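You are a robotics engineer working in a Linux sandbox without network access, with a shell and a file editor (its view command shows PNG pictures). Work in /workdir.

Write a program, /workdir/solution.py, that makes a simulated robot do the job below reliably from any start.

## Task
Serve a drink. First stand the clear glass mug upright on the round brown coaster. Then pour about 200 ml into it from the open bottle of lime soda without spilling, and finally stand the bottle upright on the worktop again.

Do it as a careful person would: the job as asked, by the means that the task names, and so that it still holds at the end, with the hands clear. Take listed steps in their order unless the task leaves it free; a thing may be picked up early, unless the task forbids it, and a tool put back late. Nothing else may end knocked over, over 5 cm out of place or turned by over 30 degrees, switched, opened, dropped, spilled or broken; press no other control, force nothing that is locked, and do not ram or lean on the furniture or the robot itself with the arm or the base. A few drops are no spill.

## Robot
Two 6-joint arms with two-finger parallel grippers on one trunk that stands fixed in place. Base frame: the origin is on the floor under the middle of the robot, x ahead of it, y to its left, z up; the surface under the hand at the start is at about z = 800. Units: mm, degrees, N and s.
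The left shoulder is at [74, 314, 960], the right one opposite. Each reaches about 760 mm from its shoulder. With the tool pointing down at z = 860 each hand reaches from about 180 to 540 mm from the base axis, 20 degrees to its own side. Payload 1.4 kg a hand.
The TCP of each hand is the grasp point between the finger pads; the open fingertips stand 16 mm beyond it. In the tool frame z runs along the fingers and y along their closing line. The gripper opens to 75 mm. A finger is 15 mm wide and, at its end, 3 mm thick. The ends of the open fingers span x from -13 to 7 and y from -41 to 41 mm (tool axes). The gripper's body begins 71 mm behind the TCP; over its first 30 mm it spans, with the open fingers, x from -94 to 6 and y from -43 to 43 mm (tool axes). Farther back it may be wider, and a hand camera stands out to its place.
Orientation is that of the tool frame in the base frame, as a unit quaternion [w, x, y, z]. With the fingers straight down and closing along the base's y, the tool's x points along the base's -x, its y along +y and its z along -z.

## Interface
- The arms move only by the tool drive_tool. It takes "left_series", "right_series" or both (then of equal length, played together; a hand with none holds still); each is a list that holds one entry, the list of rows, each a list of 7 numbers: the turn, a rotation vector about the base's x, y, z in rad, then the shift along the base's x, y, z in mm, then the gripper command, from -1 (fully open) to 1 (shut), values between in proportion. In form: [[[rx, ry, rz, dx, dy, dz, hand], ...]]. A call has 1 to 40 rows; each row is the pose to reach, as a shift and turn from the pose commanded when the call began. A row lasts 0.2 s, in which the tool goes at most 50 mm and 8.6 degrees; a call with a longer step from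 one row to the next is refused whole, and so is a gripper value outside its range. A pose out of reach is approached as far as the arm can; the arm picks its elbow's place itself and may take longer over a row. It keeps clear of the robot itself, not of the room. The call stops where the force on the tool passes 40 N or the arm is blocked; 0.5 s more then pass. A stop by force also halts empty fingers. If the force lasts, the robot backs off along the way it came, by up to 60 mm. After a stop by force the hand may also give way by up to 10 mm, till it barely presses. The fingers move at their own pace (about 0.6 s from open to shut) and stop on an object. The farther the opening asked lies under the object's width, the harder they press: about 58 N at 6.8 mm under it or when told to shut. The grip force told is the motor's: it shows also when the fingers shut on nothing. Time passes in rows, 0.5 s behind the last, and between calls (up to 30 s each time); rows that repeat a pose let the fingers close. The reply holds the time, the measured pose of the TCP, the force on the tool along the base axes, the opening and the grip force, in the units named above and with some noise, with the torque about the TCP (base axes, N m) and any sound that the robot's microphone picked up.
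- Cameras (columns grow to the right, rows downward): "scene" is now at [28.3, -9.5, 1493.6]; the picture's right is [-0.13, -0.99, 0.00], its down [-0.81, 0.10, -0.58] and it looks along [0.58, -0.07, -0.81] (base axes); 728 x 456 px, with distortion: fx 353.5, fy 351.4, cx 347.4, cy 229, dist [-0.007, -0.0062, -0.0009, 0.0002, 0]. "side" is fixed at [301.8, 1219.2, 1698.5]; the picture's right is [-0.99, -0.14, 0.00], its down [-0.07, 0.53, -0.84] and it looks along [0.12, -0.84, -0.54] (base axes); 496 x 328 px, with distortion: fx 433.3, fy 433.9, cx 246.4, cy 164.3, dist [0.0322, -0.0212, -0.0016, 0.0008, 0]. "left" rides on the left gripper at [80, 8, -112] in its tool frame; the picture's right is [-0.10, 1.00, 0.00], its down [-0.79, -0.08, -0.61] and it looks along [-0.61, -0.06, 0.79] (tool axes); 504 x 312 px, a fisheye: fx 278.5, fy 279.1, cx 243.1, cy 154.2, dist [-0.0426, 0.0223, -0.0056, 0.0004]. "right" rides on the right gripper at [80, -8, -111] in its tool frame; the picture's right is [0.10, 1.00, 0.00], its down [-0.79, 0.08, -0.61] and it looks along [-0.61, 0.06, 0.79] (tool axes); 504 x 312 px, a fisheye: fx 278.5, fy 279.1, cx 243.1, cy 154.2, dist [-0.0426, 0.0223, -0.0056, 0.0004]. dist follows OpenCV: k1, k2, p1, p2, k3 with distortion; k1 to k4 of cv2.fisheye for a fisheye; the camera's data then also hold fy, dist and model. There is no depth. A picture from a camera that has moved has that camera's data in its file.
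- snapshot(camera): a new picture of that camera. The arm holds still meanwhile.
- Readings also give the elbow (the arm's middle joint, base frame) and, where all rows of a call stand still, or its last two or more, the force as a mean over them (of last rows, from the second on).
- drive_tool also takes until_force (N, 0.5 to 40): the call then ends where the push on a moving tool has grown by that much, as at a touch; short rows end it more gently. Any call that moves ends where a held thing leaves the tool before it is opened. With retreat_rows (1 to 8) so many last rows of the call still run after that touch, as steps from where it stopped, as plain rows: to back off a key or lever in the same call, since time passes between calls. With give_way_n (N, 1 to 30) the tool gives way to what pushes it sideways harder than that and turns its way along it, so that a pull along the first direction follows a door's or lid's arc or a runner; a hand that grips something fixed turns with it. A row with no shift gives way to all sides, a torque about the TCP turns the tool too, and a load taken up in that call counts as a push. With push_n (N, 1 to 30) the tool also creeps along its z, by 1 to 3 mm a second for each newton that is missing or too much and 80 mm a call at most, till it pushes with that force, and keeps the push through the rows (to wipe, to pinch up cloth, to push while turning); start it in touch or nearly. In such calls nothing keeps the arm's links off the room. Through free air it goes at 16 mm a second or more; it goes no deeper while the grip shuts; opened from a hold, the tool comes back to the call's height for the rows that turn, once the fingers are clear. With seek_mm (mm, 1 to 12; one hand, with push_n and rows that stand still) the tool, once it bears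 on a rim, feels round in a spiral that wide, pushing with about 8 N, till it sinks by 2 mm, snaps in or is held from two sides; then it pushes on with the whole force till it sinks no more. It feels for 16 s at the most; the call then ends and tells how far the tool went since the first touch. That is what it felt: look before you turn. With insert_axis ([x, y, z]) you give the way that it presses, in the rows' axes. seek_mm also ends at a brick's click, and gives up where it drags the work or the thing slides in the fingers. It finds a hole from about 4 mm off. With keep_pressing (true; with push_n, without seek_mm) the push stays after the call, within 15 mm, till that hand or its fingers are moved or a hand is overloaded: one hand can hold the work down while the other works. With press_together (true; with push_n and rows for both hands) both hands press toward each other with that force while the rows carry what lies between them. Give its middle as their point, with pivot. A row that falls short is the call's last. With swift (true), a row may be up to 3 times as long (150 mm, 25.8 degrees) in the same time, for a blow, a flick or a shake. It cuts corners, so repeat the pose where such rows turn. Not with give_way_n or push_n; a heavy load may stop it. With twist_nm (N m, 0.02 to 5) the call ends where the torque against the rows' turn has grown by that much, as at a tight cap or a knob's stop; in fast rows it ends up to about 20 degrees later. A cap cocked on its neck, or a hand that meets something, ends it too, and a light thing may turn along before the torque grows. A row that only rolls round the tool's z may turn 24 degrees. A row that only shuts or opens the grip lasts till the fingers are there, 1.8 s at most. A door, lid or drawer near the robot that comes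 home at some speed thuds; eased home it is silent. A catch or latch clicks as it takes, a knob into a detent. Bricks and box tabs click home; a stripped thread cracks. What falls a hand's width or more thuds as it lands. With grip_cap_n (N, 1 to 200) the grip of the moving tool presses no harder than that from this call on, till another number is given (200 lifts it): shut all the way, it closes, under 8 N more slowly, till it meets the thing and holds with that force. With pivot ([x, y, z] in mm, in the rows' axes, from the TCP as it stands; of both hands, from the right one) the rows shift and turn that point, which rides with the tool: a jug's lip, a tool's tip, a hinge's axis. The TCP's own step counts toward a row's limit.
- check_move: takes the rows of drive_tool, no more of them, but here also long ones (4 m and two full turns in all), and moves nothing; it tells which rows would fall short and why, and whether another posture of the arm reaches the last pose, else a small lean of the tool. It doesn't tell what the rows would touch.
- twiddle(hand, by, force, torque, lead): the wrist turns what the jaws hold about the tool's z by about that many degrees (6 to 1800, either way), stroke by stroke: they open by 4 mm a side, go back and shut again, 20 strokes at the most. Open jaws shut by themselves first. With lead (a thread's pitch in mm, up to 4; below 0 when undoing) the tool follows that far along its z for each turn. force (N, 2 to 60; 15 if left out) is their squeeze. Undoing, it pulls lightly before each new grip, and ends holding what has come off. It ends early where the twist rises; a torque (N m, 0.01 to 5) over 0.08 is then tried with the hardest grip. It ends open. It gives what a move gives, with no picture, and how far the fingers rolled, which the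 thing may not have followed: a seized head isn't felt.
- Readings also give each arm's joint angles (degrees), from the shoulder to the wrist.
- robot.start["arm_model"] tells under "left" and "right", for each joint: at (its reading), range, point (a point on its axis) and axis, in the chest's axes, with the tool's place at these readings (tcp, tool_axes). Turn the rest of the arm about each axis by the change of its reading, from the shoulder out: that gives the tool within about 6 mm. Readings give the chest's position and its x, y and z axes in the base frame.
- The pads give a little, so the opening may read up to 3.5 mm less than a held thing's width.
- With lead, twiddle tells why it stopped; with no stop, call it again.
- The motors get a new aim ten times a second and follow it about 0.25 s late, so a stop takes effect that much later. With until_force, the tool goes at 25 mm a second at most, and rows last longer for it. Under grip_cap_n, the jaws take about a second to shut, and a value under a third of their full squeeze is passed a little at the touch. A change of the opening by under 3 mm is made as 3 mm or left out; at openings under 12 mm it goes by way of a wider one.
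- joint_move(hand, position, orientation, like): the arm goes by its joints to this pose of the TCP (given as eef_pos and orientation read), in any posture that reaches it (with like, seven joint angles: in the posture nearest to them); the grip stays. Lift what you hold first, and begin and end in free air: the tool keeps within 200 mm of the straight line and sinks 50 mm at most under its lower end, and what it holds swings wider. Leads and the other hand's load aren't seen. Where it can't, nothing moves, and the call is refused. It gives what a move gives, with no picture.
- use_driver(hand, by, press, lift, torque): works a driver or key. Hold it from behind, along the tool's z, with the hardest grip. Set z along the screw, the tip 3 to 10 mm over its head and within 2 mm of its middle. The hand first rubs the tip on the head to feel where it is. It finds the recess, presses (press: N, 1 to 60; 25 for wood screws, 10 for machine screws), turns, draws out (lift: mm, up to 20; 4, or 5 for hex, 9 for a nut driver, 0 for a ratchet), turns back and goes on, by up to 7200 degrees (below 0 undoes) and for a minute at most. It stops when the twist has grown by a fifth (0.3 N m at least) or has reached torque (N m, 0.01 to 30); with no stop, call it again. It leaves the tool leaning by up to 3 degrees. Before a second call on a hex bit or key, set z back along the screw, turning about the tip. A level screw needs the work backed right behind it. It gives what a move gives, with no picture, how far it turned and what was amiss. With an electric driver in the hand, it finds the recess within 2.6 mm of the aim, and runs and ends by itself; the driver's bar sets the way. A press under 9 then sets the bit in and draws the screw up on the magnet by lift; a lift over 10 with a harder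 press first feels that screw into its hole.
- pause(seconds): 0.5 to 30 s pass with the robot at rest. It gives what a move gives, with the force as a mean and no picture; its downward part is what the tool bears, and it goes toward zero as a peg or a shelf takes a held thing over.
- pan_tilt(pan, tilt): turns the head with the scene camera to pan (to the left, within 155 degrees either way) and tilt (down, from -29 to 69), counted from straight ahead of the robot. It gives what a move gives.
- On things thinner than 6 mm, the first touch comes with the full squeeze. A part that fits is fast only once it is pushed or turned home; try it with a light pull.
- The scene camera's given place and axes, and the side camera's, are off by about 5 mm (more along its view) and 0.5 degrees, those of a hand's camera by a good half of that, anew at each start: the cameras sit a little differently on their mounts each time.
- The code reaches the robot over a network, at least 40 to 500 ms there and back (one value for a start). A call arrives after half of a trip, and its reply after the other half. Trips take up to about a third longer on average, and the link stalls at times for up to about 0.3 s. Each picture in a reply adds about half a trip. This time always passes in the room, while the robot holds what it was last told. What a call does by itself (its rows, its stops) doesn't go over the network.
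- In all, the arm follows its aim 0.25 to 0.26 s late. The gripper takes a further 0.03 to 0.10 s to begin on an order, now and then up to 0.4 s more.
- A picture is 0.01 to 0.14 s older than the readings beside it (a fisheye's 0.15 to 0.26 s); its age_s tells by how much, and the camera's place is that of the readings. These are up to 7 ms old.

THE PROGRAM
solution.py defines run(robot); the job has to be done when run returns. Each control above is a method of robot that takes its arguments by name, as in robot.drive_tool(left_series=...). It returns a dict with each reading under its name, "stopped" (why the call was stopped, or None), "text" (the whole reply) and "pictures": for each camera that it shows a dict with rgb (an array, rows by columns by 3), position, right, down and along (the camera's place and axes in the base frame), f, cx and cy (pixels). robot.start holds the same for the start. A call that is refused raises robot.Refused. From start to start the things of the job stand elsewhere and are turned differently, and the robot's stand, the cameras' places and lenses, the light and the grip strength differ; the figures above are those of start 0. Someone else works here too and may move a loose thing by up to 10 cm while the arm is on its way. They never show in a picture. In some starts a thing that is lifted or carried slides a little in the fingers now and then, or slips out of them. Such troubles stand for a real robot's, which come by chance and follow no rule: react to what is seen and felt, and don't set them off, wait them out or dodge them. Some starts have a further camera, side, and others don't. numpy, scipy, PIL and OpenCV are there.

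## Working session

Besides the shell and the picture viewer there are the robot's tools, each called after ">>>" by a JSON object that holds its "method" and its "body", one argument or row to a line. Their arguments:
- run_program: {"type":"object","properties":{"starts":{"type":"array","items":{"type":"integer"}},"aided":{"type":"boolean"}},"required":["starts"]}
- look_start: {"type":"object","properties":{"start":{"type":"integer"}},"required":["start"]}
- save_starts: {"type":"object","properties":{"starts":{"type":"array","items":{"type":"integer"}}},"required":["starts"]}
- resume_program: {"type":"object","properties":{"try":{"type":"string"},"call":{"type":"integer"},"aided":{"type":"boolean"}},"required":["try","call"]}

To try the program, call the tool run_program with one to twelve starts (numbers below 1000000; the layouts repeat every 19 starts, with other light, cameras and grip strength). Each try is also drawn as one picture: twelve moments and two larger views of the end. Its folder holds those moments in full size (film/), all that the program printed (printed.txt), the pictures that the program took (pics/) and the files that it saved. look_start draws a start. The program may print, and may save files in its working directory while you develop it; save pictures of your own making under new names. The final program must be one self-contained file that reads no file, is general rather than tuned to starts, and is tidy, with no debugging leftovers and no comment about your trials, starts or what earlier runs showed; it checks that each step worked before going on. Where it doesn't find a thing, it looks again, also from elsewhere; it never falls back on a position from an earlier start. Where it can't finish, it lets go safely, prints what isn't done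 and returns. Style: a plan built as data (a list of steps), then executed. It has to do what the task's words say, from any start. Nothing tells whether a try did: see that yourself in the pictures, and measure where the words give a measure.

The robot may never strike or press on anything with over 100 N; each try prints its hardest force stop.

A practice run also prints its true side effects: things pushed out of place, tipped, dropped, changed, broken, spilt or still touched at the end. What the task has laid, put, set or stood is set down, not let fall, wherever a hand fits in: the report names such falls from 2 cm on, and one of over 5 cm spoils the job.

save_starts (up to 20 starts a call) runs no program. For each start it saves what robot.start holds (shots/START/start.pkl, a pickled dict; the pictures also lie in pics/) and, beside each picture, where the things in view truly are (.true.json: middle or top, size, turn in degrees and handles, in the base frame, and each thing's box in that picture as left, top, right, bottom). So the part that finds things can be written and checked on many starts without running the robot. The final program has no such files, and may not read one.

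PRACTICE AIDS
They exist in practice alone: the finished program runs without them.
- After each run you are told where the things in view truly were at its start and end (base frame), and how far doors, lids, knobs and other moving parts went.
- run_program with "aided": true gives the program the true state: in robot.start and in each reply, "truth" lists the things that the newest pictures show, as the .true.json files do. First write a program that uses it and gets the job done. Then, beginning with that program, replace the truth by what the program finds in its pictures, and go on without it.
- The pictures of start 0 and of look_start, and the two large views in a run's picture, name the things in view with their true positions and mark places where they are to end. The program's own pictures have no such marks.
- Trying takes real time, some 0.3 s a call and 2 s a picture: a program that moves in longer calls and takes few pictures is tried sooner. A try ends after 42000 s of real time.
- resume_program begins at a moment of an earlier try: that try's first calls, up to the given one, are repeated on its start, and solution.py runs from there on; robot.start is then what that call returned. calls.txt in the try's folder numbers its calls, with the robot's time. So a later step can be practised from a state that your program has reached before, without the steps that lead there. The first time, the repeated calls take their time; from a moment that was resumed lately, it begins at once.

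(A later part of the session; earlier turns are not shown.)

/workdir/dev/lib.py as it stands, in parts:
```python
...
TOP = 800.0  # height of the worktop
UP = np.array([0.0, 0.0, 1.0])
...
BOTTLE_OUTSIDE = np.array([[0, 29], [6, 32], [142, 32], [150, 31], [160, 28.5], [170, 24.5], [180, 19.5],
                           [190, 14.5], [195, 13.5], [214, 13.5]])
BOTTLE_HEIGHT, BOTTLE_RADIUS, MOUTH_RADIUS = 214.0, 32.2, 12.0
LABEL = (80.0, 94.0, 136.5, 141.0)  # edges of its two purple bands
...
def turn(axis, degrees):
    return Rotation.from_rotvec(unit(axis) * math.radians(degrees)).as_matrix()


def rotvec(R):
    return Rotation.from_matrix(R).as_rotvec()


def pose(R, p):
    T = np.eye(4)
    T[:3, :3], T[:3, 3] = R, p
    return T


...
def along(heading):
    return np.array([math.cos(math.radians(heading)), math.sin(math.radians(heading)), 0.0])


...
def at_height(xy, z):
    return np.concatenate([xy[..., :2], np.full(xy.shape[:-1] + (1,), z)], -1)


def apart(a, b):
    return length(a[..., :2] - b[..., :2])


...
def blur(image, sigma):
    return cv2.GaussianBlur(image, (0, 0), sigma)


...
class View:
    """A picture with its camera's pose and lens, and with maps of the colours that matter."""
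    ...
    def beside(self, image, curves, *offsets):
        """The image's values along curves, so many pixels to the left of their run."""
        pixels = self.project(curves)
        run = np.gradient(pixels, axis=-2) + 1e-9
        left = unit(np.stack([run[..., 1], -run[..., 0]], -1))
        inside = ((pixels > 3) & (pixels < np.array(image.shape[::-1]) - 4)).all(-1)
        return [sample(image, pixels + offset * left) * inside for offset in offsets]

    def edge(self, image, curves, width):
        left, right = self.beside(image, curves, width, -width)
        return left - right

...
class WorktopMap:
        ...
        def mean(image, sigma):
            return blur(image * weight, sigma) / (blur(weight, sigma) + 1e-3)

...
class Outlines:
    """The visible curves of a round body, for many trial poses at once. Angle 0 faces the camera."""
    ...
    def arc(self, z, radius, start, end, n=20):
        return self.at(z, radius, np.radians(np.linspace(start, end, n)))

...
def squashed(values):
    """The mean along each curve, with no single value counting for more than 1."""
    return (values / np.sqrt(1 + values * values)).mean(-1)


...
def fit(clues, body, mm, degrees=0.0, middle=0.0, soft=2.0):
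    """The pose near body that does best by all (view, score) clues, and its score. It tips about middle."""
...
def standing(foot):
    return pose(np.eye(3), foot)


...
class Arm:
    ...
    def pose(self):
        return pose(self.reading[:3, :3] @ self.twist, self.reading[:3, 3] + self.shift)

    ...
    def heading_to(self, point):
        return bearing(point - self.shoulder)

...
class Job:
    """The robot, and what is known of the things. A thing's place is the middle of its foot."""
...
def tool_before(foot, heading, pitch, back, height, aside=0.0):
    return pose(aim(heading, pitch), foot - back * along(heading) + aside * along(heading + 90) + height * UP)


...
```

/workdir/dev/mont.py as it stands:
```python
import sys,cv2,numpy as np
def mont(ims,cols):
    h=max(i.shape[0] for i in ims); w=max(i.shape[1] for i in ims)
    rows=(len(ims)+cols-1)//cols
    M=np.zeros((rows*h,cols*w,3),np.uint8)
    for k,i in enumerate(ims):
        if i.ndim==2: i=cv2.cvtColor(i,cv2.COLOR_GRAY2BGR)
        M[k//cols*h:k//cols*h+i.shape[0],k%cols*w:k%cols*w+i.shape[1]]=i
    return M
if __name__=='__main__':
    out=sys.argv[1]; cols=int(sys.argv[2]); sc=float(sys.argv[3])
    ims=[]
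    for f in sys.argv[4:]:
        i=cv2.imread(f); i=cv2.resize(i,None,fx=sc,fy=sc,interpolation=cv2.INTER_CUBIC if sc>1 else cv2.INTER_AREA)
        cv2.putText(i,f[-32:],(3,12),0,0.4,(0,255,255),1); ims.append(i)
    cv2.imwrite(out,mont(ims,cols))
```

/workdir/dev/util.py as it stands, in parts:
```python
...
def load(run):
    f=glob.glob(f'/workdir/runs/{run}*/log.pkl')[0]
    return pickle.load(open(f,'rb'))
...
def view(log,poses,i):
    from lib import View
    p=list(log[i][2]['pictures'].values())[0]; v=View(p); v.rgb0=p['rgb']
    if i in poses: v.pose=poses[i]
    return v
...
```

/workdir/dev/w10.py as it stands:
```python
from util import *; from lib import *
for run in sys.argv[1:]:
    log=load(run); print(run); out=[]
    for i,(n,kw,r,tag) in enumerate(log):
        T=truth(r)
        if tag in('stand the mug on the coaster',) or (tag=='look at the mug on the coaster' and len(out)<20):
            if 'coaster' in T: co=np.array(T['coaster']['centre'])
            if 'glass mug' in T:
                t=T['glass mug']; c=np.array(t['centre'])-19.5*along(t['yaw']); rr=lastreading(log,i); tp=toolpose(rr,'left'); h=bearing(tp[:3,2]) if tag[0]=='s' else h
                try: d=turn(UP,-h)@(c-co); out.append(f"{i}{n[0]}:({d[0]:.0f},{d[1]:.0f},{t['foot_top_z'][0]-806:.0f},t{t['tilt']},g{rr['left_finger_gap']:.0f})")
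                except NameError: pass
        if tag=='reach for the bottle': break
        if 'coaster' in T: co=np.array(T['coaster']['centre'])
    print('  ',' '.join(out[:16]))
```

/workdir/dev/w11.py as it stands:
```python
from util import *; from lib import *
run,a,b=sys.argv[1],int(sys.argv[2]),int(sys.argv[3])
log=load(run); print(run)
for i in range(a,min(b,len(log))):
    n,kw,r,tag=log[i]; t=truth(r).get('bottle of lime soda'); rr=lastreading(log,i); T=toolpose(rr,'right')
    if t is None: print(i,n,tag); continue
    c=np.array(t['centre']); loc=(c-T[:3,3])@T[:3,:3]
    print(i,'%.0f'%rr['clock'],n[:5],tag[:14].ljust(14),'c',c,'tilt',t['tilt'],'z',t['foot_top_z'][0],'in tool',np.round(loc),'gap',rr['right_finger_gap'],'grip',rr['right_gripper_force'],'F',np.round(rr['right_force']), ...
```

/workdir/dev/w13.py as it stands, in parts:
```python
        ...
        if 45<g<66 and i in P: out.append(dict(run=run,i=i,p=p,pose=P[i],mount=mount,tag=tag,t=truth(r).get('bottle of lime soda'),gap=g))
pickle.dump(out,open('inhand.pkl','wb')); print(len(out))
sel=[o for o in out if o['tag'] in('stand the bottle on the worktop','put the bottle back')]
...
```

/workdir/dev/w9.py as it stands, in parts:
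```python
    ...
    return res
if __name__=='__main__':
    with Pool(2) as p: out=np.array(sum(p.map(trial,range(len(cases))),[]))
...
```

View /workdir/dev/m1.png

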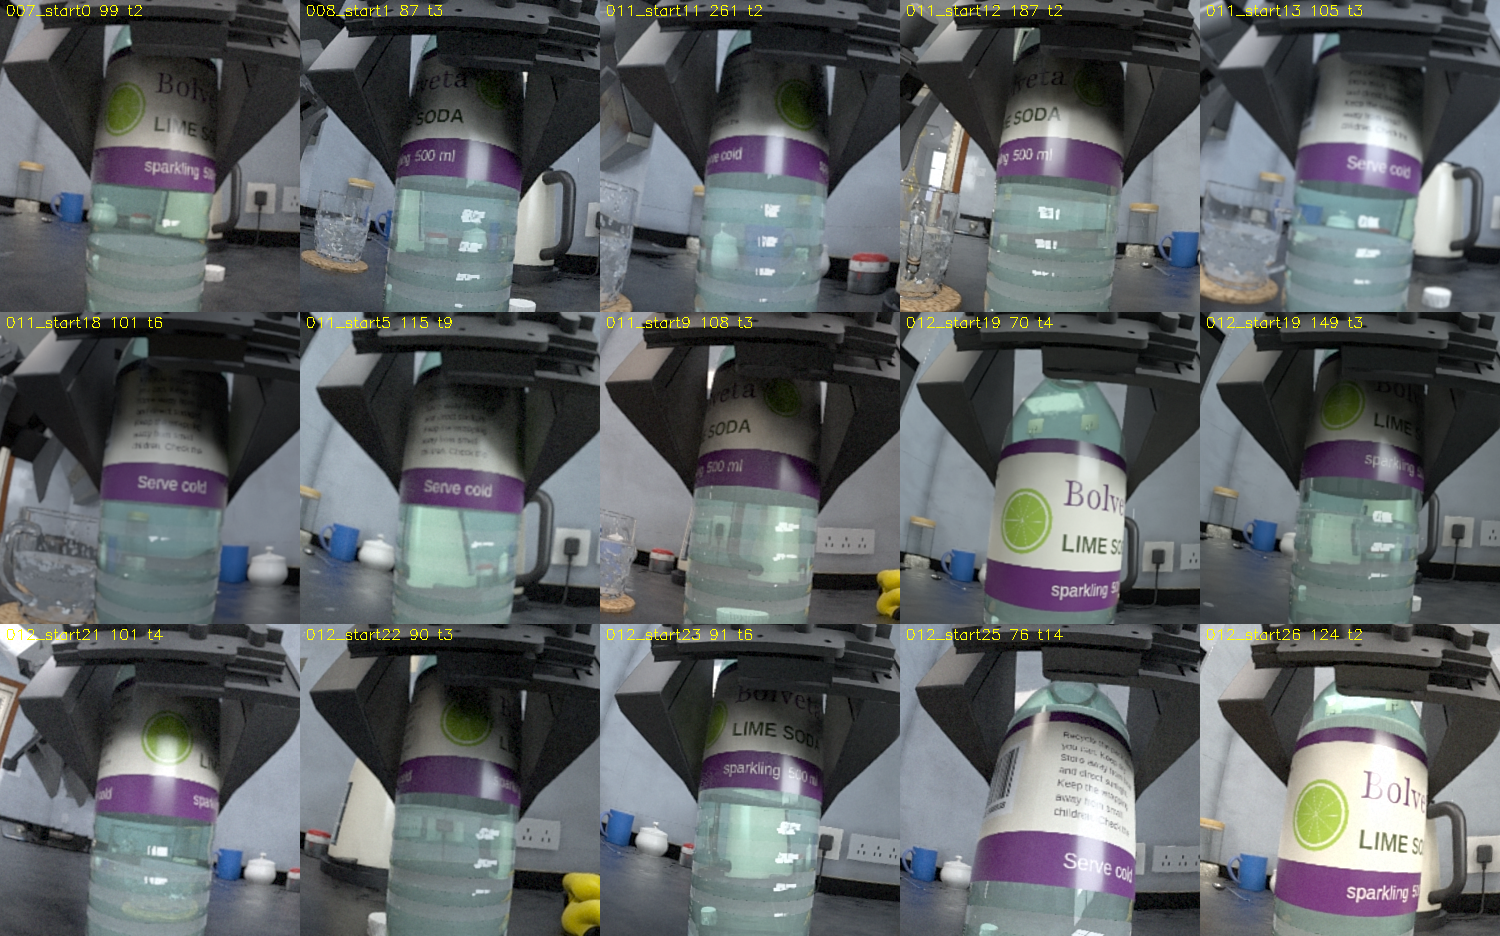

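```bash
cd /workdir/dev; cat > w14.py <<'E'
from util import *; from lib import *
from multiprocessing import Pool
O=pickle.load(open('inhand.pkl','rb'))
def grip_score(view, shape, soft):
    width = 1.5 + soft
    light, green = blur(view.light, 0.4 * width), blur(view.green, 0.4 * width)
    parts = []
    for z, sign, weight in zip(LABEL, (-1, 1, -1, 1), (1, 1, 0.5, 0.5)):
        band = shape.arc(z, BOTTLE_RADIUS, -68, 68, 24)
        parts.append(sign * weight * (squashed(view.edge(light, band, width) / 0.4) + squashed(view.edge(green, band, width) / 0.08)))
    for low, high in ((25, 80), (80, 135)):
        for side in (1, -1):
            flank = shape.flank(BOTTLE_OUTSIDE, low, high, side, 20)
            parts.append(squashed(np.hypot(view.edge(light, flank, width) / 0.4, view.edge(green, flank, width) / 0.04)))
    return np.mean(parts, 0)
def go(o):
    v=View(o['p']); v.pose=o['pose']; tool=v.pose@np.linalg.inv(o['mount'])
    h,p=(85,66) if o['run']>='012' else (90,68)
    held=np.linalg.inv(tool_before(np.zeros(3),0,p,0,h))
    res=[]
    for sc in (bottle_score,grip_score):
        G=np.array([tool@pose(turn([0,1,0],sw),0)@held@standing(-sl*UP) for sw in (-12,0,12) for sl in np.arange(-10,72,3)])
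        val=sc(v,Outlines(v,G[:,:3,3],G[:,:3,2]),4)
        g=G[np.argmax(val)]; mid=(np.linalg.inv(g)@tool)[2,3]
        B,s=fit([(v,sc)],g,3,5,mid,soft=4); B,s=fit([(v,sc)],B,1.5,2,mid,soft=1)
        H=np.linalg.inv(B)@tool
        res.append((B,s,H[:3,3],np.degrees(rotvec((np.linalg.inv(tool@held)@B)[:3,:3])),np.degrees(np.arccos(B[2,2]))))
    return res
if __name__=='__main__':
    with Pool(2) as p: out=p.map(go,O)
    pickle.dump(out,open('inhandfit.pkl','wb'))
    np.set_printoptions(precision=1,formatter={'float':lambda x:'%5.1f'%x})
    for o,res in zip(O,out):
        print(o['run'][4:].ljust(7),'%3d'%o['i'],o['tag'][:5],'true %2s z%4.0f'%(o['t']['tilt'],o['t']['foot_top_z'][0]-800),*['| %.2f %s %s tilt%4.1f'%(s,H,r[:2],t) for B,s,H,r,t in res])
E
OMP_NUM_THREADS=1 python w14.py
```

```text
start0   45 pick  true  0 z   0 | 0.46 [ -7.3  -3.9  88.3] [  0.2  -2.5] tilt 2.7 | 0.60 [ -6.4  -3.4  88.7] [  0.5  -1.8] tilt 2.0
start0   47 pick  true  0 z  29 | 0.49 [ -5.0  -3.6  89.2] [  0.6  -1.2] tilt 2.0 | 0.61 [ -6.6  -3.5  88.5] [  0.4  -2.1] tilt 2.9
start0   50 bring true  2 z  24 | 0.46 [ -6.5  -4.1  88.9] [ -0.2  -0.9] tilt 1.4 | 0.60 [ -7.4  -4.3  88.2] [ -0.5  -2.4] tilt 3.0
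start0   99 stand true  2 z  24 | 0.46 [ -2.6  -3.5  91.9] [  0.6  -6.0] tilt 0.3 | 0.56 [ -9.4  -4.2  88.9] [  0.0 -11.0] tilt 5.3
start1   44 pick  true  0 z   0 | 0.48 [  0.9  -1.0  94.1] [ -0.4   3.9] tilt 3.7 | 0.57 [ -6.4  -0.5  89.2] [  0.3  -3.2] tilt 3.5
start1   46 pick  true  0 z  25 | 0.45 [  1.7  -0.8  94.4] [ -0.2   4.1] tilt 3.4 | 0.57 [ -6.3  -0.5  88.9] [  0.4  -2.7] tilt 3.3
start1   49 bring true  0 z  25 | 0.47 [  2.2  -1.1  94.7] [ -0.3   4.3] tilt 3.6 | 0.56 [ -6.4  -0.5  88.3] [  0.2  -4.0] tilt 4.7
start1   87 stand true  3 z  24 | 0.48 [  1.4  -1.0  94.3] [ -0.1   4.0] tilt 6.1 | 0.59 [ -7.1  -0.5  88.8] [  0.4  -3.6] tilt 3.3
start11  51 pick  true  0 z   0 | 0.42 [ -4.8   3.4  90.1] [  0.8  -2.8] tilt 3.6 | 0.53 [ -6.1   3.1  89.7] [ -0.4  -3.6] tilt 4.3
start11  54 pick  true  1 z  24 | 0.40 [ -4.5   3.0  90.7] [ -0.7  -2.0] tilt 2.3 | 0.54 [ -6.2   3.0  89.7] [ -0.5  -3.5] tilt 3.8
start11  57 bring true  1 z  25 | 0.37 [ -4.2   3.0  90.7] [ -0.5  -1.9] tilt 2.5 | 0.51 [ -5.4   3.0  90.1] [ -0.7  -2.5] tilt 3.1
start11 160 pick  true  0 z   0 | 0.45 [  1.0   4.6  90.4] [  0.9   1.2] tilt 1.9 | 0.54 [ -9.6   2.6  85.7] [ -0.9  -2.9] tilt 2.6
start11 163 pick  true  0 z  27 | 0.43 [ -2.7   5.1  87.7] [  0.2  -2.3] tilt 2.0 | 0.51 [ -9.5   2.6  85.7] [ -0.8  -3.7] tilt 3.4
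start11 165 bring true  1 z  22 | 0.44 [ -3.0   5.1  87.3] [  0.4  -2.4] tilt 1.9 | 0.54 [ -9.1   2.6  85.6] [ -0.6  -3.8] tilt 3.3
start11 261 stand true  2 z  24 | 0.40 [ -7.3   2.6  87.2] [ -0.7  -1.5] tilt 2.4 | 0.52 [ -9.7   2.7  85.6] [ -0.5  -4.1] tilt 4.1
start12  93 pick  true  0 z   0 | 0.42 [ -6.4  -0.2  88.5] [  0.8  -0.9] tilt 1.7 | 0.56 [ -8.2  -0.0  87.2] [  0.3  -3.0] tilt 3.4
start12  96 pick  true  1 z  26 | 0.40 [ -8.5  -0.0  87.5] [  0.2  -3.3] tilt 4.0 | 0.54 [ -8.4  -0.1  87.4] [  0.4  -2.6] tilt 3.3
start12  98 bring true  1 z  27 | 0.42 [ -7.8  -0.5  91.1] [  0.3  -3.0] tilt 4.0 | 0.39 [ -3.6   0.9  86.6] [  3.0 -14.1] tilt15.3
start12 134 pick  true  0 z   0 | 0.40 [ -7.8   0.0  85.6] [ -0.3  -3.9] tilt 3.9 | 0.54 [ -8.0   0.1  85.1] [ -0.3  -4.0] tilt 3.9
start12 136 pick  true  1 z  21 | 0.38 [ -7.1   0.0  87.9] [ -0.4  -4.0] tilt 3.8 | 0.53 [ -7.1  -0.1  86.8] [  0.2  -4.6] tilt 4.5
start12 138 bring true  1 z  24 | 0.39 [ -5.8  -0.2  87.7] [ -0.1  -3.8] tilt 3.9 | 0.53 [ -6.7  -0.2  87.0] [ -0.1  -4.5] tilt 4.6
start12 187 stand true  2 z  24 | 0.38 [ -7.3  -0.2  87.0] [  0.1  -2.4] tilt 2.4 | 0.52 [ -7.9  -0.2  86.5] [  0.3  -3.6] tilt 3.1
start13  54 pick  true  0 z   0 | 0.39 [  0.0   2.0  89.3] [  2.0  -2.5] tilt 3.0 | 0.50 [ -8.8  -1.4  86.4] [  0.2  -4.8] tilt 4.6
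start13  57 pick  true  1 z  30 | 0.37 [ -7.7  -0.3  86.4] [  1.8  -5.7] tilt 6.4 | 0.52 [ -8.6  -1.2  86.5] [  0.5  -4.8] tilt 5.3
start13  59 bring true  0 z  29 | 0.41 [-12.1  -1.8 132.1] [  0.1  -3.5] tilt 4.2 | 0.54 [ -8.9  -1.3  86.4] [  0.3  -4.3] tilt 5.0
start13 105 stand true  3 z  24 | 0.34 [  1.9   1.5  91.9] [  1.5  -3.3] tilt 1.7 | 0.48 [ -7.5  -1.7  88.8] [  1.0  -5.8] tilt 3.3
start18  50 pick  true  0 z   0 | 0.43 [ -4.6   2.5  91.2] [ -1.1  -1.9] tilt 2.1 | 0.57 [ -5.6   2.5  90.4] [ -0.8  -3.1] tilt 3.1
start18  53 pick  true  1 z  24 | 0.42 [ -5.1   2.5  90.6] [ -1.1  -2.9] tilt 2.6 | 0.41 [ -2.2   1.5  85.7] [ -3.3 -14.3] tilt14.1
start18  55 bring true  1 z  24 | 0.44 [ -6.1   3.0  89.9] [  0.9  -4.4] tilt 4.0 | 0.60 [ -5.6   2.4  90.4] [ -0.6  -3.2] tilt 2.6
start18 101 stand true  6 z  20 | 0.43 [ -2.2   2.0  93.0] [ -0.3  -6.4] tilt 6.4 | 0.58 [ -4.7   2.8  91.6] [  0.2  -9.0] tilt 8.9
start5   51 pick  true  0 z   0 | 0.40 [ -3.2   1.4  90.3] [  0.8  -2.4] tilt 2.5 | 0.54 [ -4.6   1.0  89.7] [  0.7  -2.9] tilt 2.9
start5   54 pick  true  1 z  22 | 0.39 [ -3.4   1.5  89.7] [  1.2  -4.5] tilt 3.9 | 0.53 [ -5.6   0.5  89.5] [  0.1  -3.0] tilt 2.2
start5   57 bring true  0 z  25 | 0.39 [ -3.2   1.5  90.0] [  0.9  -3.9] tilt 4.1 | 0.54 [ -4.9   0.3  89.7] [ -0.2  -3.0] tilt 3.1
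start5  115 stand true  9 z  17 | 0.40 [  5.0   0.2 101.3] [ -0.6   3.9] tilt 5.1 | 0.53 [ -8.7   1.1  93.1] [  0.0  -7.4] tilt11.3
start9   46 pick  true  0 z   0 | 0.48 [ -5.3  -2.3  89.0] [ -0.3  -1.5] tilt 1.3 | 0.62 [ -5.8  -2.4  88.4] [ -0.3  -2.4] tilt 2.1
start9   49 pick  true  1 z  24 | 0.47 [ -5.6  -2.3  88.7] [ -0.6  -2.0] tilt 1.3 | 0.63 [ -5.5  -1.7  88.4] [  0.6  -2.8] tilt 2.0
start9   51 bring true  1 z  27 | 0.44 [ -4.4  -2.7  89.2] [ -0.4  -1.6] tilt 1.3 | 0.57 [ -6.4  -2.3  88.1] [ -0.6  -2.7] tilt 2.5
start9  108 stand true  3 z  24 | 0.47 [ -4.4  -2.6  89.3] [ -0.4  -1.7] tilt 4.6 | 0.62 [ -5.5  -2.6  88.9] [ -0.2  -2.1] tilt 4.9
start19  51 pick  true  0 z   0 | 0.43 [ -5.4   0.4  86.3] [ -0.6   7.0] tilt 7.3 | 0.58 [ -9.9   0.4  81.7] [  0.1  -3.4] tilt 3.1
start19  53 pick  true  1 z  21 | 0.42 [  3.1   2.5  93.8] [  1.1   0.9] tilt 1.3 | 0.53 [ -5.5   0.2  90.1] [  0.4  -3.2] tilt 3.5
start19  58 bring true 10 z  -3 | 0.47 [  0.4   0.5 132.0] [  0.3  11.5] tilt 6.6 | 0.50 [  0.6   0.3 131.7] [ -0.1  10.3] tilt 5.6
start19  70 put t true  4 z  -1 | 0.59 [  3.9   0.7 137.6] [ -0.8   5.1] tilt 1.4 | 0.59 [  4.9  -0.3 136.3] [  0.3   2.1] tilt 3.8
start19  99 pick  true  0 z   0 | 0.42 [ -3.5   0.7  88.0] [ -0.6   7.3] tilt 7.4 | 0.57 [ -8.5   0.4  82.9] [  0.1  -3.2] tilt 3.1
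start19 101 pick  true  0 z  27 | 0.40 [ -6.5   0.5  86.1] [ -0.2   6.7] tilt 6.3 | 0.55 [ -8.0   0.4  83.1] [ -0.1  -2.4] tilt 3.0
start19 104 bring true  1 z  27 | 0.40 [ -6.6   0.7  86.0] [ -0.5   6.5] tilt 6.4 | 0.55 [ -8.3   0.3  83.1] [ -0.1  -2.8] tilt 2.9
start19 149 stand true  3 z  24 | 0.40 [ -2.9   1.0  88.8] [ -1.0   7.8] tilt 7.2 | 0.51 [ -9.4   0.4  82.4] [ -0.4  -3.2] tilt 5.3
start21  49 pick  true  0 z   0 | 0.39 [ -6.2  -0.7  88.8] [ -1.2   8.3] tilt 8.1 | 0.54 [ -8.2  -1.0  85.1] [  0.5  -3.3] tilt 3.6
start21  51 pick  true  0 z  29 | 0.36 [ -5.6  -0.8  89.0] [  0.6   8.3] tilt 7.6 | 0.52 [ -7.7  -1.0  85.4] [  0.6  -2.9] tilt 3.5
start21  54 bring true  0 z  26 | 0.41 [ -6.3  -0.7  88.6] [  0.0   8.0] tilt 7.5 | 0.52 [ -7.4  -1.0  85.4] [  0.8  -2.6] tilt 3.2
start21 101 stand true  4 z  16 | 0.40 [-16.7  -2.9 137.6] [ -0.5  -4.2] tilt 5.7 | 0.49 [-10.6  -1.3  92.0] [ -0.3  -3.7] tilt 5.2
start22  50 pick  true  0 z   0 | 0.45 [ -4.9  -1.7  85.1] [  0.3   0.1] tilt 0.4 | 0.61 [ -5.4  -1.7  83.9] [ -0.2  -2.3] tilt 2.1
start22  52 pick  true  1 z  22 | 0.43 [ -4.3  -1.0  83.9] [  1.6  -3.3] tilt 3.4 | 0.61 [ -5.5  -1.3  83.7] [  0.7  -3.2] tilt 3.0
start22  55 bring true  0 z  27 | 0.44 [ -4.6  -1.1  84.0] [  1.2  -3.2] tilt 3.1 | 0.60 [ -6.1  -2.0  83.6] [ -0.2  -3.0] tilt 2.8
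start22  90 stand true  3 z  24 | 0.41 [ -7.9  -1.9  84.2] [  0.1   0.4] tilt 2.5 | 0.58 [ -7.4  -1.7  83.9] [ -0.4  -2.4] tilt 3.6
start23  50 pick  true  0 z   0 | 0.40 [ -3.7   0.1  87.5] [ -1.2   7.1] tilt 7.5 | 0.57 [ -8.3  -0.2  82.7] [ -0.3  -3.3] tilt 3.0
start23  52 pick  true  1 z  22 | 0.38 [ -7.3   0.3  83.1] [  0.6  -4.3] tilt 3.7 | 0.55 [ -7.5   0.4  82.7] [  0.6  -4.3] tilt 3.7
start23  54 bring true  1 z  23 | 0.41 [ -4.8   0.2  86.5] [ -1.4   6.1] tilt 6.9 | 0.56 [ -8.6   0.2  82.6] [  0.5  -4.3] tilt 3.7
start23  91 stand true  6 z  25 | 0.41 [ -5.1  -0.0  86.5] [ -1.1   6.3] tilt 9.0 | 0.57 [ -7.3   0.1  83.0] [  0.0  -3.6] tilt 7.7
start25  54 pick  true  0 z   0 | 0.49 [ -0.3   1.2  88.6] [ -0.2   2.3] tilt 2.3 | 0.63 [ -6.7   2.2  84.6] [  0.9  -3.0] tilt 3.1
start25  59 pick  true  0 z   0 | 0.49 [  2.3   1.6 125.6] [ -2.1  -0.5] tilt 4.8 | 0.47 [  6.5   1.9  87.9] [  3.5  24.6] tilt21.1
start25  64 bring true  3 z  -1 | 0.51 [  3.1   2.0 124.6] [ -3.1   1.3] tilt 5.9 | 0.60 [  7.5   2.1  80.8] [ -1.0   4.2] tilt 3.5
start25  76 put t true 14 z  -3 | 0.46 [  1.2   1.7 119.6] [ -4.7   7.3] tilt 5.4 | 0.51 [ 10.6   2.3 130.3] [  0.2  14.6] tilt10.3
start26 102 pick  true  0 z   0 | 0.38 [ -4.7  -1.3  86.6] [ -1.6  11.7] tilt12.1 | 0.54 [ -6.6  -1.2  81.9] [  0.0  -2.9] tilt 2.6
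start26 107 pick  true  0 z   0 | 0.52 [ -1.3  -1.9 118.9] [ -2.2  -0.4] tilt 4.4 | 0.52 [  5.4  -1.3  79.0] [  1.9  23.8] tilt20.5
start26 112 bring true  4 z  -1 | 0.51 [ -2.7  -2.1 117.1] [  0.4   1.1] tilt 2.1 | 0.49 [  6.9  -1.3  80.0] [  2.4  25.9] tilt23.0
start26 124 put t true  2 z   0 | 0.47 [  1.5  -0.7 122.9] [ -1.3  -2.2] tilt 6.3 | 0.47 [  7.0  -0.7  84.4] [ -0.4  22.0] tilt17.9
start26 156 pick  true  0 z   0 | 0.36 [-10.4  -1.5  82.6] [ -2.9   9.8] tilt10.2 | 0.53 [ -6.5  -0.8  82.0] [ -0.1  -3.2] tilt 3.2
start26 159 pick  true  0 z  27 | 0.38 [ -6.5  -0.8  82.3] [  0.9  -4.4] tilt 4.8 | 0.53 [ -6.0  -0.6  82.4] [  0.6  -3.1] tilt 3.5
start26 162 bring true  0 z  20 | 0.42 [  4.8   2.7  92.3] [  1.4  -1.2] tilt 1.9 | 0.50 [ -5.0  -0.9  88.9] [ -0.1  -4.5] tilt 4.6
start26 200 stand true  3 z  19 | 0.41 [  5.4   2.7  92.6] [  1.2  -0.8] tilt 1.5 | 0.53 [ -5.2  -0.9  89.6] [  0.1  -3.7] tilt 4.0
```

```bash
cd /workdir/dev; cat > w15.py <<'E'
from util import *; from lib import *
from multiprocessing import Pool
O=pickle.load(open('inhand.pkl','rb'))
RL=float(sys.argv[1])
BODY=np.array([[0,RL],[200,RL]]); LAB=np.array([[0,BOTTLE_RADIUS],[200,BOTTLE_RADIUS]])
def grip_score(view, shape, soft):
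    width = 1.5 + soft
    light, green, violet = (blur(m, 0.4 * width) for m in (view.light, view.green, view.violet))
    parts = [weight * squashed(view.edge(violet, shape.arc(z, BOTTLE_RADIUS, -68, 68, 24), width) / 0.06)
             for z, weight in zip(LABEL, (2, -2, 1, -1))]
    inside=view.beside(violet, shape.arc(87, BOTTLE_RADIUS, -68, 68, 24), 0)[0]
    parts.append(2*squashed(inside/0.05))
    for prof, low, high in ((BODY, 25, 76), (LAB, 80, 135)):
        for side in (1, -1):
            flank = shape.flank(prof, low, high, side, 20)
            parts.append(squashed(np.hypot(view.edge(light, flank, width) / 0.4, view.edge(green, flank, width) / 0.04)))
    return np.mean(parts, 0)
def mk(o):
    v=View(o['p']); v.pose=o['pose']; v.rgb0=o['p']['rgb']; v.violet=np.maximum(-v.green,0); return v
def go(o):
    v=mk(o); tool=v.pose@np.linalg.inv(o['mount'])
    h,p=(85,66) if o['run']>='012' else (90,68)
    held=np.linalg.inv(tool_before(np.zeros(3),0,p,0,h))
    sc=grip_score
    G=np.array([tool@pose(turn([0,1,0],sw),0)@held@standing(-sl*UP) for sw in (-10,0,10) for sl in np.arange(-10,72,3)])
    val=sc(v,Outlines(v,G[:,:3,3],G[:,:3,2]),6)
    g=G[np.argmax(val)]
    B,s=fit([(v,sc)],g,3,4,87,soft=6); B,s=fit([(v,sc)],B,1.5,3,87,soft=1)
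    H=np.linalg.inv(B)@tool
    return (B,s,H[:3,3],np.degrees(rotvec((np.linalg.inv(tool@held)@B)[:3,:3])),np.degrees(np.arccos(B[2,2])))
if __name__=='__main__':
    with Pool(2) as p: out=p.map(go,O)
    pickle.dump(out,open('inhandfit.pkl','wb'))
    np.set_printoptions(precision=1,formatter={'float':lambda x:'%5.1f'%x})
    L=[o['run'][9:].ljust(2)+' %3d '%o['i']+o['tag'][:3]+' t%2s z%3.0f'%(o['t']['tilt'],o['t']['foot_top_z'][0]-800)+' %.2f %s %s t%4.1f'%(s,H,r[:2],t) for o,(B,s,H,r,t) in zip(O,out)]
    for a,b in zip(L[:35],L[35:]): print(a,' || ',b)
E
OMP_NUM_THREADS=1 python w15.py 31.6
```

```text
0   45 pic t 0 z  0 0.76 [ -7.2  -3.6  88.5] [  0.7  -1.8] t 2.0  ||  9   49 pic t 1 z 24 0.76 [ -7.2  -2.5  88.2] [ -0.2  -2.2] t 1.3
0   47 pic t 0 z 29 0.77 [ -6.7  -3.6  88.6] [  0.5  -1.8] t 2.6  ||  9   51 bri t 1 z 27 0.72 [ -7.3  -2.6  88.1] [ -0.4  -2.7] t 2.3
0   50 bri t 2 z 24 0.76 [ -7.7  -4.3  88.2] [ -0.5  -2.3] t 2.8  ||  9  108 sta t 3 z 24 0.74 [ -7.1  -2.5  88.3] [ -0.3  -2.3] t 5.2
0   99 sta t 2 z 24 0.77 [ -7.4  -3.9  90.4] [  0.3  -8.8] t 3.1  ||  19  51 pic t 0 z  0 0.74 [ -8.4   0.1  82.9] [ -0.1  -1.7] t 1.4
1   44 pic t 0 z  0 0.77 [ -6.5  -0.6  89.7] [  0.2  -1.3] t 1.6  ||  19  53 pic t 1 z 21 0.74 [ -6.0   0.2  90.1] [  0.5  -2.8] t 3.2
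1   46 pic t 0 z 25 0.76 [ -6.4  -0.6  89.3] [  0.4  -1.8] t 2.4  ||  19  58 bri t10 z -3 0.63 [  2.2   0.8 132.7] [  0.4   9.9] t 5.1
1   49 bri t 0 z 25 0.75 [ -6.9  -0.4  89.4] [  0.3  -1.4] t 2.1  ||  19  70 put t 4 z -1 0.73 [  4.3  -0.2 136.3] [  0.1   2.0] t 3.9
1   87 sta t 3 z 24 0.77 [ -7.0  -0.6  89.6] [  0.2  -0.8] t 2.7  ||  19  99 pic t 0 z  0 0.75 [ -8.5   0.3  83.5] [  0.1  -1.6] t 1.5
11  51 pic t 0 z  0 0.72 [ -5.1   3.3  90.4] [ -0.0  -2.4] t 3.1  ||  19 101 pic t 0 z 27 0.73 [ -9.2   0.2  83.1] [  0.1  -2.0] t 2.5
11  54 pic t 1 z 24 0.73 [ -4.9   3.4  90.3] [ -0.0  -2.8] t 2.9  ||  19 104 bri t 1 z 27 0.75 [ -8.8   0.3  83.3] [  0.0  -2.1] t 2.2
11  57 bri t 1 z 25 0.71 [ -5.7   2.9  90.1] [ -0.7  -2.2] t 2.8  ||  19 149 sta t 3 z 24 0.70 [ -8.6   0.4  83.6] [ -0.0  -2.4] t 4.4
11 160 pic t 0 z  0 0.72 [ -9.9   2.7  85.6] [ -0.8  -2.9] t 2.7  ||  21  49 pic t 0 z  0 0.72 [ -7.8  -1.0  85.7] [  0.8  -1.9] t 2.3
11 163 pic t 0 z 27 0.70 [-10.9   3.0  86.4] [ -0.2   0.1] t 0.4  ||  21  51 pic t 0 z 29 0.70 [ -8.1  -1.1  85.8] [  0.6  -1.3] t 2.0
11 165 bri t 1 z 22 0.72 [ -9.4   2.7  86.1] [ -0.5  -2.2] t 1.6  ||  21  54 bri t 0 z 26 0.72 [ -7.1  -0.9  85.7] [  1.1  -2.3] t 2.9
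11 261 sta t 2 z 24 0.72 [ -9.9   2.8  85.9] [ -0.5  -3.0] t 3.2  ||  21 101 sta t 4 z 16 0.71 [ -8.8  -1.2  93.5] [ -0.4  -3.2] t 5.0
12  93 pic t 0 z  0 0.70 [ -7.5  -0.1  88.0] [  0.1  -2.0] t 2.4  ||  22  50 pic t 0 z  0 0.76 [ -7.0  -1.7  84.3] [  0.1  -0.3] t 0.2
12  96 pic t 1 z 26 0.70 [ -7.5  -0.2  88.1] [  0.1  -1.9] t 2.5  ||  22  52 pic t 1 z 22 0.76 [ -6.2  -1.9  84.1] [ -0.1  -1.2] t 0.9
12  98 bri t 1 z 27 0.72 [ -7.7  -0.3  91.6] [  0.4  -1.8] t 2.7  ||  22  55 bri t 0 z 27 0.80 [ -6.3  -2.0  83.8] [ -0.1  -2.3] t 2.0
12 134 pic t 0 z  0 0.74 [ -7.8   0.0  85.8] [ -0.4  -2.5] t 2.5  ||  22  90 sta t 3 z 24 0.71 [ -8.6  -1.8  84.2] [  0.1  -1.4] t 2.7
12 136 pic t 1 z 21 0.73 [ -6.6  -0.2  87.8] [  0.1  -2.9] t 2.8  ||  23  50 pic t 0 z  0 0.73 [ -8.5  -0.3  83.0] [ -0.3  -2.1] t 1.8
12 138 bri t 1 z 24 0.74 [ -5.8  -0.2  88.0] [  0.2  -3.1] t 3.2  ||  23  52 pic t 1 z 22 0.71 [ -7.7  -0.1  83.1] [  0.1  -2.7] t 1.9
12 187 sta t 2 z 24 0.70 [ -6.7  -0.2  87.9] [  0.0  -3.1] t 3.0  ||  23  54 bri t 1 z 23 0.74 [ -8.0   0.2  83.1] [  0.4  -2.8] t 2.3
13  54 pic t 0 z  0 0.71 [ -8.2  -1.0  87.0] [  0.7  -3.9] t 3.8  ||  23  91 sta t 6 z 25 0.73 [ -7.4  -0.0  83.4] [  0.0  -2.3] t 7.1
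13  57 pic t 1 z 30 0.72 [ -8.5  -1.1  86.8] [  0.6  -4.0] t 4.6  ||  25  54 pic t 0 z  0 0.78 [ -6.9   2.2  84.7] [  0.9  -2.4] t 2.6
13  59 bri t 0 z 29 0.75 [ -8.7  -1.1  86.8] [  0.6  -4.0] t 4.7  ||  25  59 pic t 0 z  0 0.51 [  5.3   2.0  79.5] [ -0.1  12.8] t 8.9
13 105 sta t 3 z 24 0.70 [ -5.4  -1.3  89.8] [  1.4  -5.7] t 2.9  ||  25  64 bri t 3 z -1 0.59 [  6.1   2.1  83.2] [  1.4  23.5] t19.8
18  50 pic t 0 z  0 0.74 [ -5.8   2.3  90.9] [ -1.0  -1.9] t 2.0  ||  25  76 put t14 z -3 0.61 [ 12.1   2.8 131.8] [  0.9  14.3] t10.0
18  53 pic t 1 z 24 0.73 [ -5.8   2.4  90.7] [ -0.9  -2.4] t 2.0  ||  26 102 pic t 0 z  0 0.71 [ -6.7  -1.3  81.9] [ -0.0  -2.4] t 2.0
18  55 bri t 1 z 24 0.78 [ -5.1   3.1  90.7] [  0.4  -2.5] t 2.1  ||  26 107 pic t 0 z  0 0.72 [ 13.4  -2.4 128.5] [  0.1   3.7] t 0.4
18 101 sta t 6 z 20 0.76 [ -6.2   2.5  92.6] [ -0.3  -6.5] t 6.5  ||  26 112 bri t 4 z -1 0.68 [ 12.9   1.4 128.2] [ -0.3   5.5] t 3.3
5   51 pic t 0 z  0 0.72 [ -5.5   0.8  89.8] [  0.5  -2.3] t 2.3  ||  26 124 put t 2 z  0 0.51 [  6.4  -0.7  84.3] [ -0.6  22.4] t18.3
5   54 pic t 1 z 22 0.72 [ -6.2   0.6  90.2] [  0.2  -1.3] t 0.6  ||  26 156 pic t 0 z  0 0.70 [ -6.4  -0.9  83.0] [ -0.2  -0.7] t 0.7
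5   57 bri t 0 z 25 0.74 [ -4.5   0.9  89.8] [  0.6  -3.1] t 3.3  ||  26 159 pic t 0 z 27 0.71 [ -7.0  -0.8  83.0] [  0.1  -0.2] t 0.6
5  115 sta t 9 z 17 0.73 [ -9.0   1.0  93.3] [  0.2  -6.8] t10.7  ||  26 162 bri t 0 z 20 0.72 [ -4.3  -0.9  89.7] [  0.1  -3.1] t 3.3
9   46 pic t 0 z  0 0.75 [ -7.0  -2.5  88.2] [ -0.3  -2.3] t 2.0  ||  26 200 sta t 3 z 19 0.72 [ -4.9  -0.9  89.9] [  0.3  -2.3] t 2.9
```

```bash
cd /workdir/dev; python w10.py 012_start26 012_start25 012_start19 012_start21 012_start22 012_start23; grep -v L2 ../runs/012_start26/notes.txt | sed -n '/pick up the mug/,/reach for the bottle/p' | grep -v "align\|twist" | cut -c1-130 | head -44;  cd ../runs; for s in 19 21 22 23 26; do echo "=== $s"; grep -E " level | tilt " 012_start$s/notes.txt | awk '/level/{l=$5"/"$7} /tilt/{printf "%s:%s→%d(%s) ", $2,$5,$7,l; l=""} END {print ""}'; done
```

```text
012_start26
   40d:(6,4,25,t3,g6) 41s:(6,4,25,t3,g6) 42s:(6,4,25,t3,g6) 43d:(8,-1,26,t3,g6) 44d:(9,-2,26,t3,g6) 45d:(9,-2,24,t3,g6) 46d:(10,-1,-2,t3,g6) 47d:(11,-1,-2,t3,g6) 48d:(14,1,0,t0,g14) 49d:(14,1,0,t0,g26) 50d:(14,1,0,t0,g48) 51d:(14,1,0,t0,g48) 52d:(14,1,0,t0,g75) 53s:(14,1,0,t0,g75) 71d:(4,-1,26,t2,g6) 72s:(4,-1,26,t2,g6)
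012_start25
   25d:(-0,-3,21,t1,g6) 26s:(-0,-3,21,t1,g6) 27s:(-0,-3,21,t1,g6) 28d:(1,-7,25,t2,g6) 29d:(2,-5,-2,t2,g6) 30d:(2,-5,-2,t2,g6) 31d:(1,-6,0,t0,g14) 32d:(1,-6,0,t0,g26) 33d:(1,-6,0,t0,g48) 34d:(1,-6,0,t0,g48) 35d:(1,-6,0,t0,g75) 36s:(1,-6,0,t0,g75)
012_start19
   21d:(3,3,27,t3,g6) 22s:(3,3,27,t3,g6) 23s:(3,2,27,t3,g6) 24d:(5,-5,30,t3,g6) 25d:(4,-6,27,t4,g6) 26d:(5,-7,-1,t4,g6) 27d:(4,-7,-1,t3,g6) 28d:(7,-7,0,t0,g14) 29d:(7,-7,0,t0,g26) 30d:(7,-7,0,t0,g48) 31d:(7,-7,0,t0,g48) 32d:(7,-7,0,t0,g75) 33s:(7,-7,0,t0,g75)
012_start21
   21d:(1,-9,28,t3,g6) 22s:(1,-9,28,t3,g6) 23s:(1,-9,28,t3,g6) 24d:(2,1,28,t3,g6) 25d:(4,1,28,t3,g6) 26d:(6,2,28,t3,g6) 27d:(2,2,24,t2,g6) 28d:(4,2,-1,t2,g6) 29d:(4,2,-1,t2,g6) 30d:(6,0,0,t0,g14) 31d:(6,0,0,t0,g26) 32d:(6,0,0,t0,g48) 33d:(6,0,0,t0,g48) 34d:(6,0,0,t0,g75) 35s:(6,0,0,t0,g75)
012_start22
   20d:(3,1,29,t4,g6) 21s:(3,1,29,t4,g6) 22s:(3,1,29,t4,g6) 23d:(4,-2,26,t4,g6) 24d:(5,-3,25,t4,g6) 25d:(5,-1,22,t4,g6) 26d:(6,-2,-5,t5,g6) 27d:(6,-2,-4,t4,g6) 28d:(9,-3,0,t0,g14) 29d:(9,-3,0,t0,g26) 30d:(9,-3,0,t0,g48) 31d:(9,-3,0,t0,g48) 32d:(9,-3,0,t0,g74) 33s:(9,-3,0,t0,g74)
012_start23
   21d:(1,4,23,t2,g6) 22s:(1,4,23,t2,g6) 23s:(1,4,23,t2,g6) 24d:(2,6,25,t2,g6) 25d:(2,4,25,t2,g6) 26d:(2,2,-1,t2,g6) 27d:(2,2,0,t2,g6) 28d:(4,3,0,t0,g14) 29d:(4,3,0,t0,g26) 30d:(4,3,0,t0,g48) 31d:(4,3,0,t0,g48) 32d:(4,3,0,t0,g75) 33s:(4,3,0,t0,g75)
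 15    22 L1 == pick up the mug
 18    29 L1 gap 7.60
 19    31 L1 TROUBLE pick up the mug stopped in row 8 (left hand): the held thing left the tool; the commanded pose is now the mea
 19    31 L1 == let go
 23    38 L1 == draw the hands clear
 25    42 L1 == clear the view
 25    42 L1 == find the mug, the coaster and the bottle
 27    44 L1 coaster [469.5 78.5 800.0] 0.86
 27    44 L1 bottle [542.2 -138.0 800.0] 0.44
 27    44 L1 mug [500.5 393.6 800.0] 0.83 [468.9 44.8 806.0] 0.35
 28    46 L1 == reach for the mug
 31    50 L1 mug [499.0 391.2 800.0] 0.61
 33    53 L1 mug [497.6 390.2 800.0] 0.72
 33    53 L1 handle 270.00 (np.float64(270.0), np.float32(0.82627416)) (np.float64(264.0), np.float32(0.7054844))
 35    56 L1 last look [-1.4 2.0 1.6] 0.51
 35    56 L1 == pick up the mug
 38    63 L1 gap 6.40
 40    66 L1 == stand the mug on the coaster
 43    72 L1 coaster [469.9 79.5 800.0] 0.67
 52    89 L1 == look at the mug on the coaster
 54    92 L1 coaster [471.7 77.3 800.0] 0.54
 54    92 L1 mug [491.9 -21.1 800.0] 0.48 [486.6 69.0 806.0] 0.65
 54    92 L1 TROUBLE look at the mug on the coaster the check after it failed
 54    92 L1 == let go
 54    92 L1 == draw the hands clear
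 56    98 L1 == clear the view
 56    98 L1 == find the mug, the coaster and the bottle
 58    99 L1 coaster [468.5 79.2 800.0] 0.71
 58    99 L1 bottle [542.2 -138.0 800.0] 0.44
 58    99 L1 mug [676.3 -177.0 800.0] 0.52 [484.3 71.0 806.0] 0.72
 59   102 L1 == reach for the mug
 62   108 L1 mug [444.6 -22.8 800.0] 0.30 [483.6 70.3 806.0] 0.62
 64   111 L1 mug [551.6 50.0 800.0] 0.44 [486.2 71.7 806.0] 0.68
 64   111 L1 handle 240.00 (np.float64(186.0), np.float32(0.76980335)) (np.float64(240.0), np.float32(0.7727356))
 66   114 L1 last look [-5.0 1.8 -0.5] 0.44
 66   114 L1 == pick up the mug
 69   120 L1 gap 6.20
 71   124 L1 == stand the mug on the coaster
 74   125 L1 coaster [468.3 77.9 800.0] 0.63
 81   139 L1 == look at the mug on the coaster
 83   141 L1 coaster [471.9 76.7 800.0] 0.53
 83   141 L1 mug [483.4 -7.7 800.0] 0.41 [477.9 71.9 806.0] 0.68
 83   141 L1 == reach for the bottle
=== 19
225:67.00→0(13.00/0.16) 228:70.00→0(13.00/0.16) 230:73.00→0(13.00/0.16) 232:76.00→0(13.00/0.16) 235:79.00→0(13.00/0.16) 237:81.00→24(14.50/0.16) 239:83.00→54(23.00/0.16) 241:85.00→104(36.00/0.24) 244:87.00→149(47.00/0.29) 245:88.15→178(54.00/0.29) 247:88.54→199(59.00/0.30) 255:60.00→195(58.00/0.35) 
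=== 21
114:67.00→0(13.00/0.16) 116:70.00→0(13.00/0.16) 118:73.00→0(13.00/0.16) 119:76.00→0(13.00/0.16) 121:79.00→0(13.00/0.16) 123:81.00→27(15.50/0.16) 125:83.00→52(22.50/0.16) 126:85.00→91(35.00/0.43) 128:87.00→137(46.50/0.44) 130:88.52→169(54.50/0.45) 133:89.18→219(67.00/0.46) 140:60.00→224(65.00/0.28) 
=== 22
106:67.00→0(13.00/0.16) 108:70.00→0(13.00/0.16) 110:73.00→0(13.00/0.16) 112:76.00→0(13.00/0.16) 114:79.00→18(13.00/0.16) 116:81.00→34(17.50/0.16) 118:83.00→46(25.00/0.56) 120:85.00→96(38.00/0.61) 122:87.00→141(49.00/0.62) 124:88.42→176(57.50/0.58) 125:88.81→197(62.50/0.55) 132:60.00→208(61.00/0.20) 
=== 23
97:67.00→0(13.00/0.16) 99:70.00→0(13.00/0.16) 101:73.00→0(13.00/0.16) 102:76.00→36(18.00/0.16) 104:79.00→41(19.50/0.16) 106:81.00→59(28.50/0.50) 107:83.00→100(39.00/0.80) 109:85.00→141(49.00/0.77) 110:86.45→176(57.50/0.77) 111:86.85→193(61.50/0.79) 117:60.00→193(61.50/0.77) 122:60.00→197(58.50/0.37) 
=== 26
284:67.00→0(13.00/0.16) 286:70.00→0(13.00/0.16) 288:73.00→0(13.00/0.16) 290:76.00→0(13.00/0.16) 292:79.00→25(15.00/0.16) 294:81.00→48(21.50/0.23) 295:83.00→76(33.00/0.70) 297:85.00→116(43.00/0.72) 299:87.00→157(53.00/0.67) 300:87.93→189(60.50/0.66) 307:60.00→189(60.50/0.66) 312:60.00→195(58.00/0.32) 
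```

```bash
cd /workdir/dev; python w11.py 012_start21 84 99 | cut -c1-120; cat > w16.py <<'E'
from util import *; import lib; from lib import *
lib.note=lambda *a,**k: None
for s in range(19):
    d=pickle.load(open(f'/workdir/shots/{s}/start.pkl','rb')); T={}
    for f in glob.glob(f'/workdir/shots/{s}/pics/*.true.json'):
        for t in json.load(open(f))['things']: T[t['name']]=t
    class R: start=d
    j=Job(R); co=at_height(np.array(T['coaster']['centre']),TOP); P=co-142*along(j.right.heading_to(co)+75); w=T['main worktop']
    print(s,P[:2],'cap %.0f'%apart(P,np.array(T['bottle cap']['centre'])) if 'bottle cap' in T else '', 'edge %.0f'%(P[0]-w['top'][0]+370),'from origin %.0f'%apart(P,np.array(T['bottle of lime soda']['centre'])),'origin to cap %.0f'%apart(np.array(T['bottle cap']['centre']),np.array(T['bottle of lime soda']['centre'])))
E
python w16.py
```

```text
012_start21
84 123 snaps pour           c [558. -26. 928.] tilt 82 z 868.0 in tool [-12.   6.  -9.] gap 57.2 grip 17.7 F [ 3.  1. -2
85 125 drive pour           c [558. -28. 930.] tilt 84 z 873.0 in tool [-11.   6.  -9.] gap 57.2 grip 17.7 F [-6. -5. -4
86 125 snaps pour           c [558. -28. 930.] tilt 84 z 873.0 in tool [-11.   6.  -9.] gap 57.2 grip 17.7 F [-6. -5. -4
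87 126 drive pour           c [558. -28. 931.] tilt 86 z 879.0 in tool [-12.   7.  -9.] gap 57.2 grip 18.4 F [ 1.  2. -1
88 126 snaps pour           c [558. -28. 931.] tilt 86 z 879.0 in tool [-12.   7.  -9.] gap 57.2 grip 18.4 F [ 1.  2. -1
89 128 drive pour           c [558. -26. 933.] tilt 88 z 884.0 in tool [-13.   6.  -9.] gap 57.2 grip 17.8 F [ 5.  4. -2
90 128 snaps pour           c [558. -26. 933.] tilt 88 z 884.0 in tool [-13.   6.  -9.] gap 57.2 grip 17.8 F [ 5.  4. -2
91 130 drive pour           c [558. -27. 934.] tilt 90 z 888.0 in tool [-12.   6. -10.] gap 57.2 grip 17.7 F [-11. -10. 
92 130 snaps pour           c [558. -27. 934.] tilt 90 z 888.0 in tool [-12.   6. -10.] gap 57.2 grip 17.7 F [-11. -10. 
93 133 drive pour           c [558. -26. 930.] tilt 91 z 883.0 in tool [-14.   6. -10.] gap 57.2 grip 17.5 F [ 6.  6. -2
94 133 snaps pour           c [559. -26. 931.] tilt 91 z 884.0 in tool [-14.   5. -10.] gap 57.2 grip 17.5 F [ 6.  6. -2
95 136 drive pour           c [555. -22. 909.] tilt 61 z 818.0 in tool [-12.   7. -10.] gap 57.2 grip 18.0 F [12.  8. -0
96 140 pause pour           c [555. -22. 910.] tilt 61 z 819.0 in tool [-12.   7. -10.] gap 57.2 grip 17.5 F [ 7.  4. -2
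97 140 snaps pour           c [555. -22. 910.] tilt 61 z 819.0 in tool [-12.   7. -10.] gap 57.2 grip 17.5 F [ 7.  4. -2
98 146 drive stand the bott c [570. -49. 920.] tilt 4 z 810.0 in tool [-3.  3. -9.] gap 57.2 grip 17.9 F [-2. -0. -2.] 
0 [525.29 -61.1 ] cap 206 edge 170 from origin 134 origin to cap 247
1 [605.87 -45.55] cap 125 edge 351 from origin 217 origin to cap 165
2 [559.79 -49.85] cap 150 edge 255 from origin 179 origin to cap 260
3 [ 614.38 -167.71] cap 108 edge 309 from origin 159 origin to cap 102
4 [ 473.92 -187.37] cap 241 edge 119 from origin 72 origin to cap 189
5 [613.77 -56.83] cap 119 edge 309 from origin 115 origin to cap 112
6 [ 494.29 -179.92] cap 210 edge 139 from origin 50 origin to cap 199
7 [534.08 -48.69] cap 168 edge 229 from origin 88 origin to cap 120
8 [ 511.89 -170.05] cap 195 edge 157 from origin 114 origin to cap 217
9 [ 598.13 -243.3 ] cap 58 edge 293 from origin 143 origin to cap 189
10 [521.76 -45.24] cap 217 edge 217 from origin 210 origin to cap 194
11 [667.67 -41.4 ] cap 179 edge 363 from origin 267 origin to cap 228
12 [ 423.22 -150.61] cap 190 edge 168 from origin 109 origin to cap 185
13 [ 466.53 -250.11] cap 135 edge 212 from origin 72 origin to cap 201
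14 [594.37 -89.14] cap 142 edge 289 from origin 221 origin to cap 203
15 [633.71 -81.44] cap 154 edge 279 from origin 65 origin to cap 175
16 [ 527.25 -141.55] cap 146 edge 222 from origin 110 origin to cap 205
17 [ 545.65 -153.44] cap 57 edge 291 from origin 30 origin to cap 77
18 [ 563.14 -183.08] cap 123 edge 258 from origin 7 origin to cap 127
```

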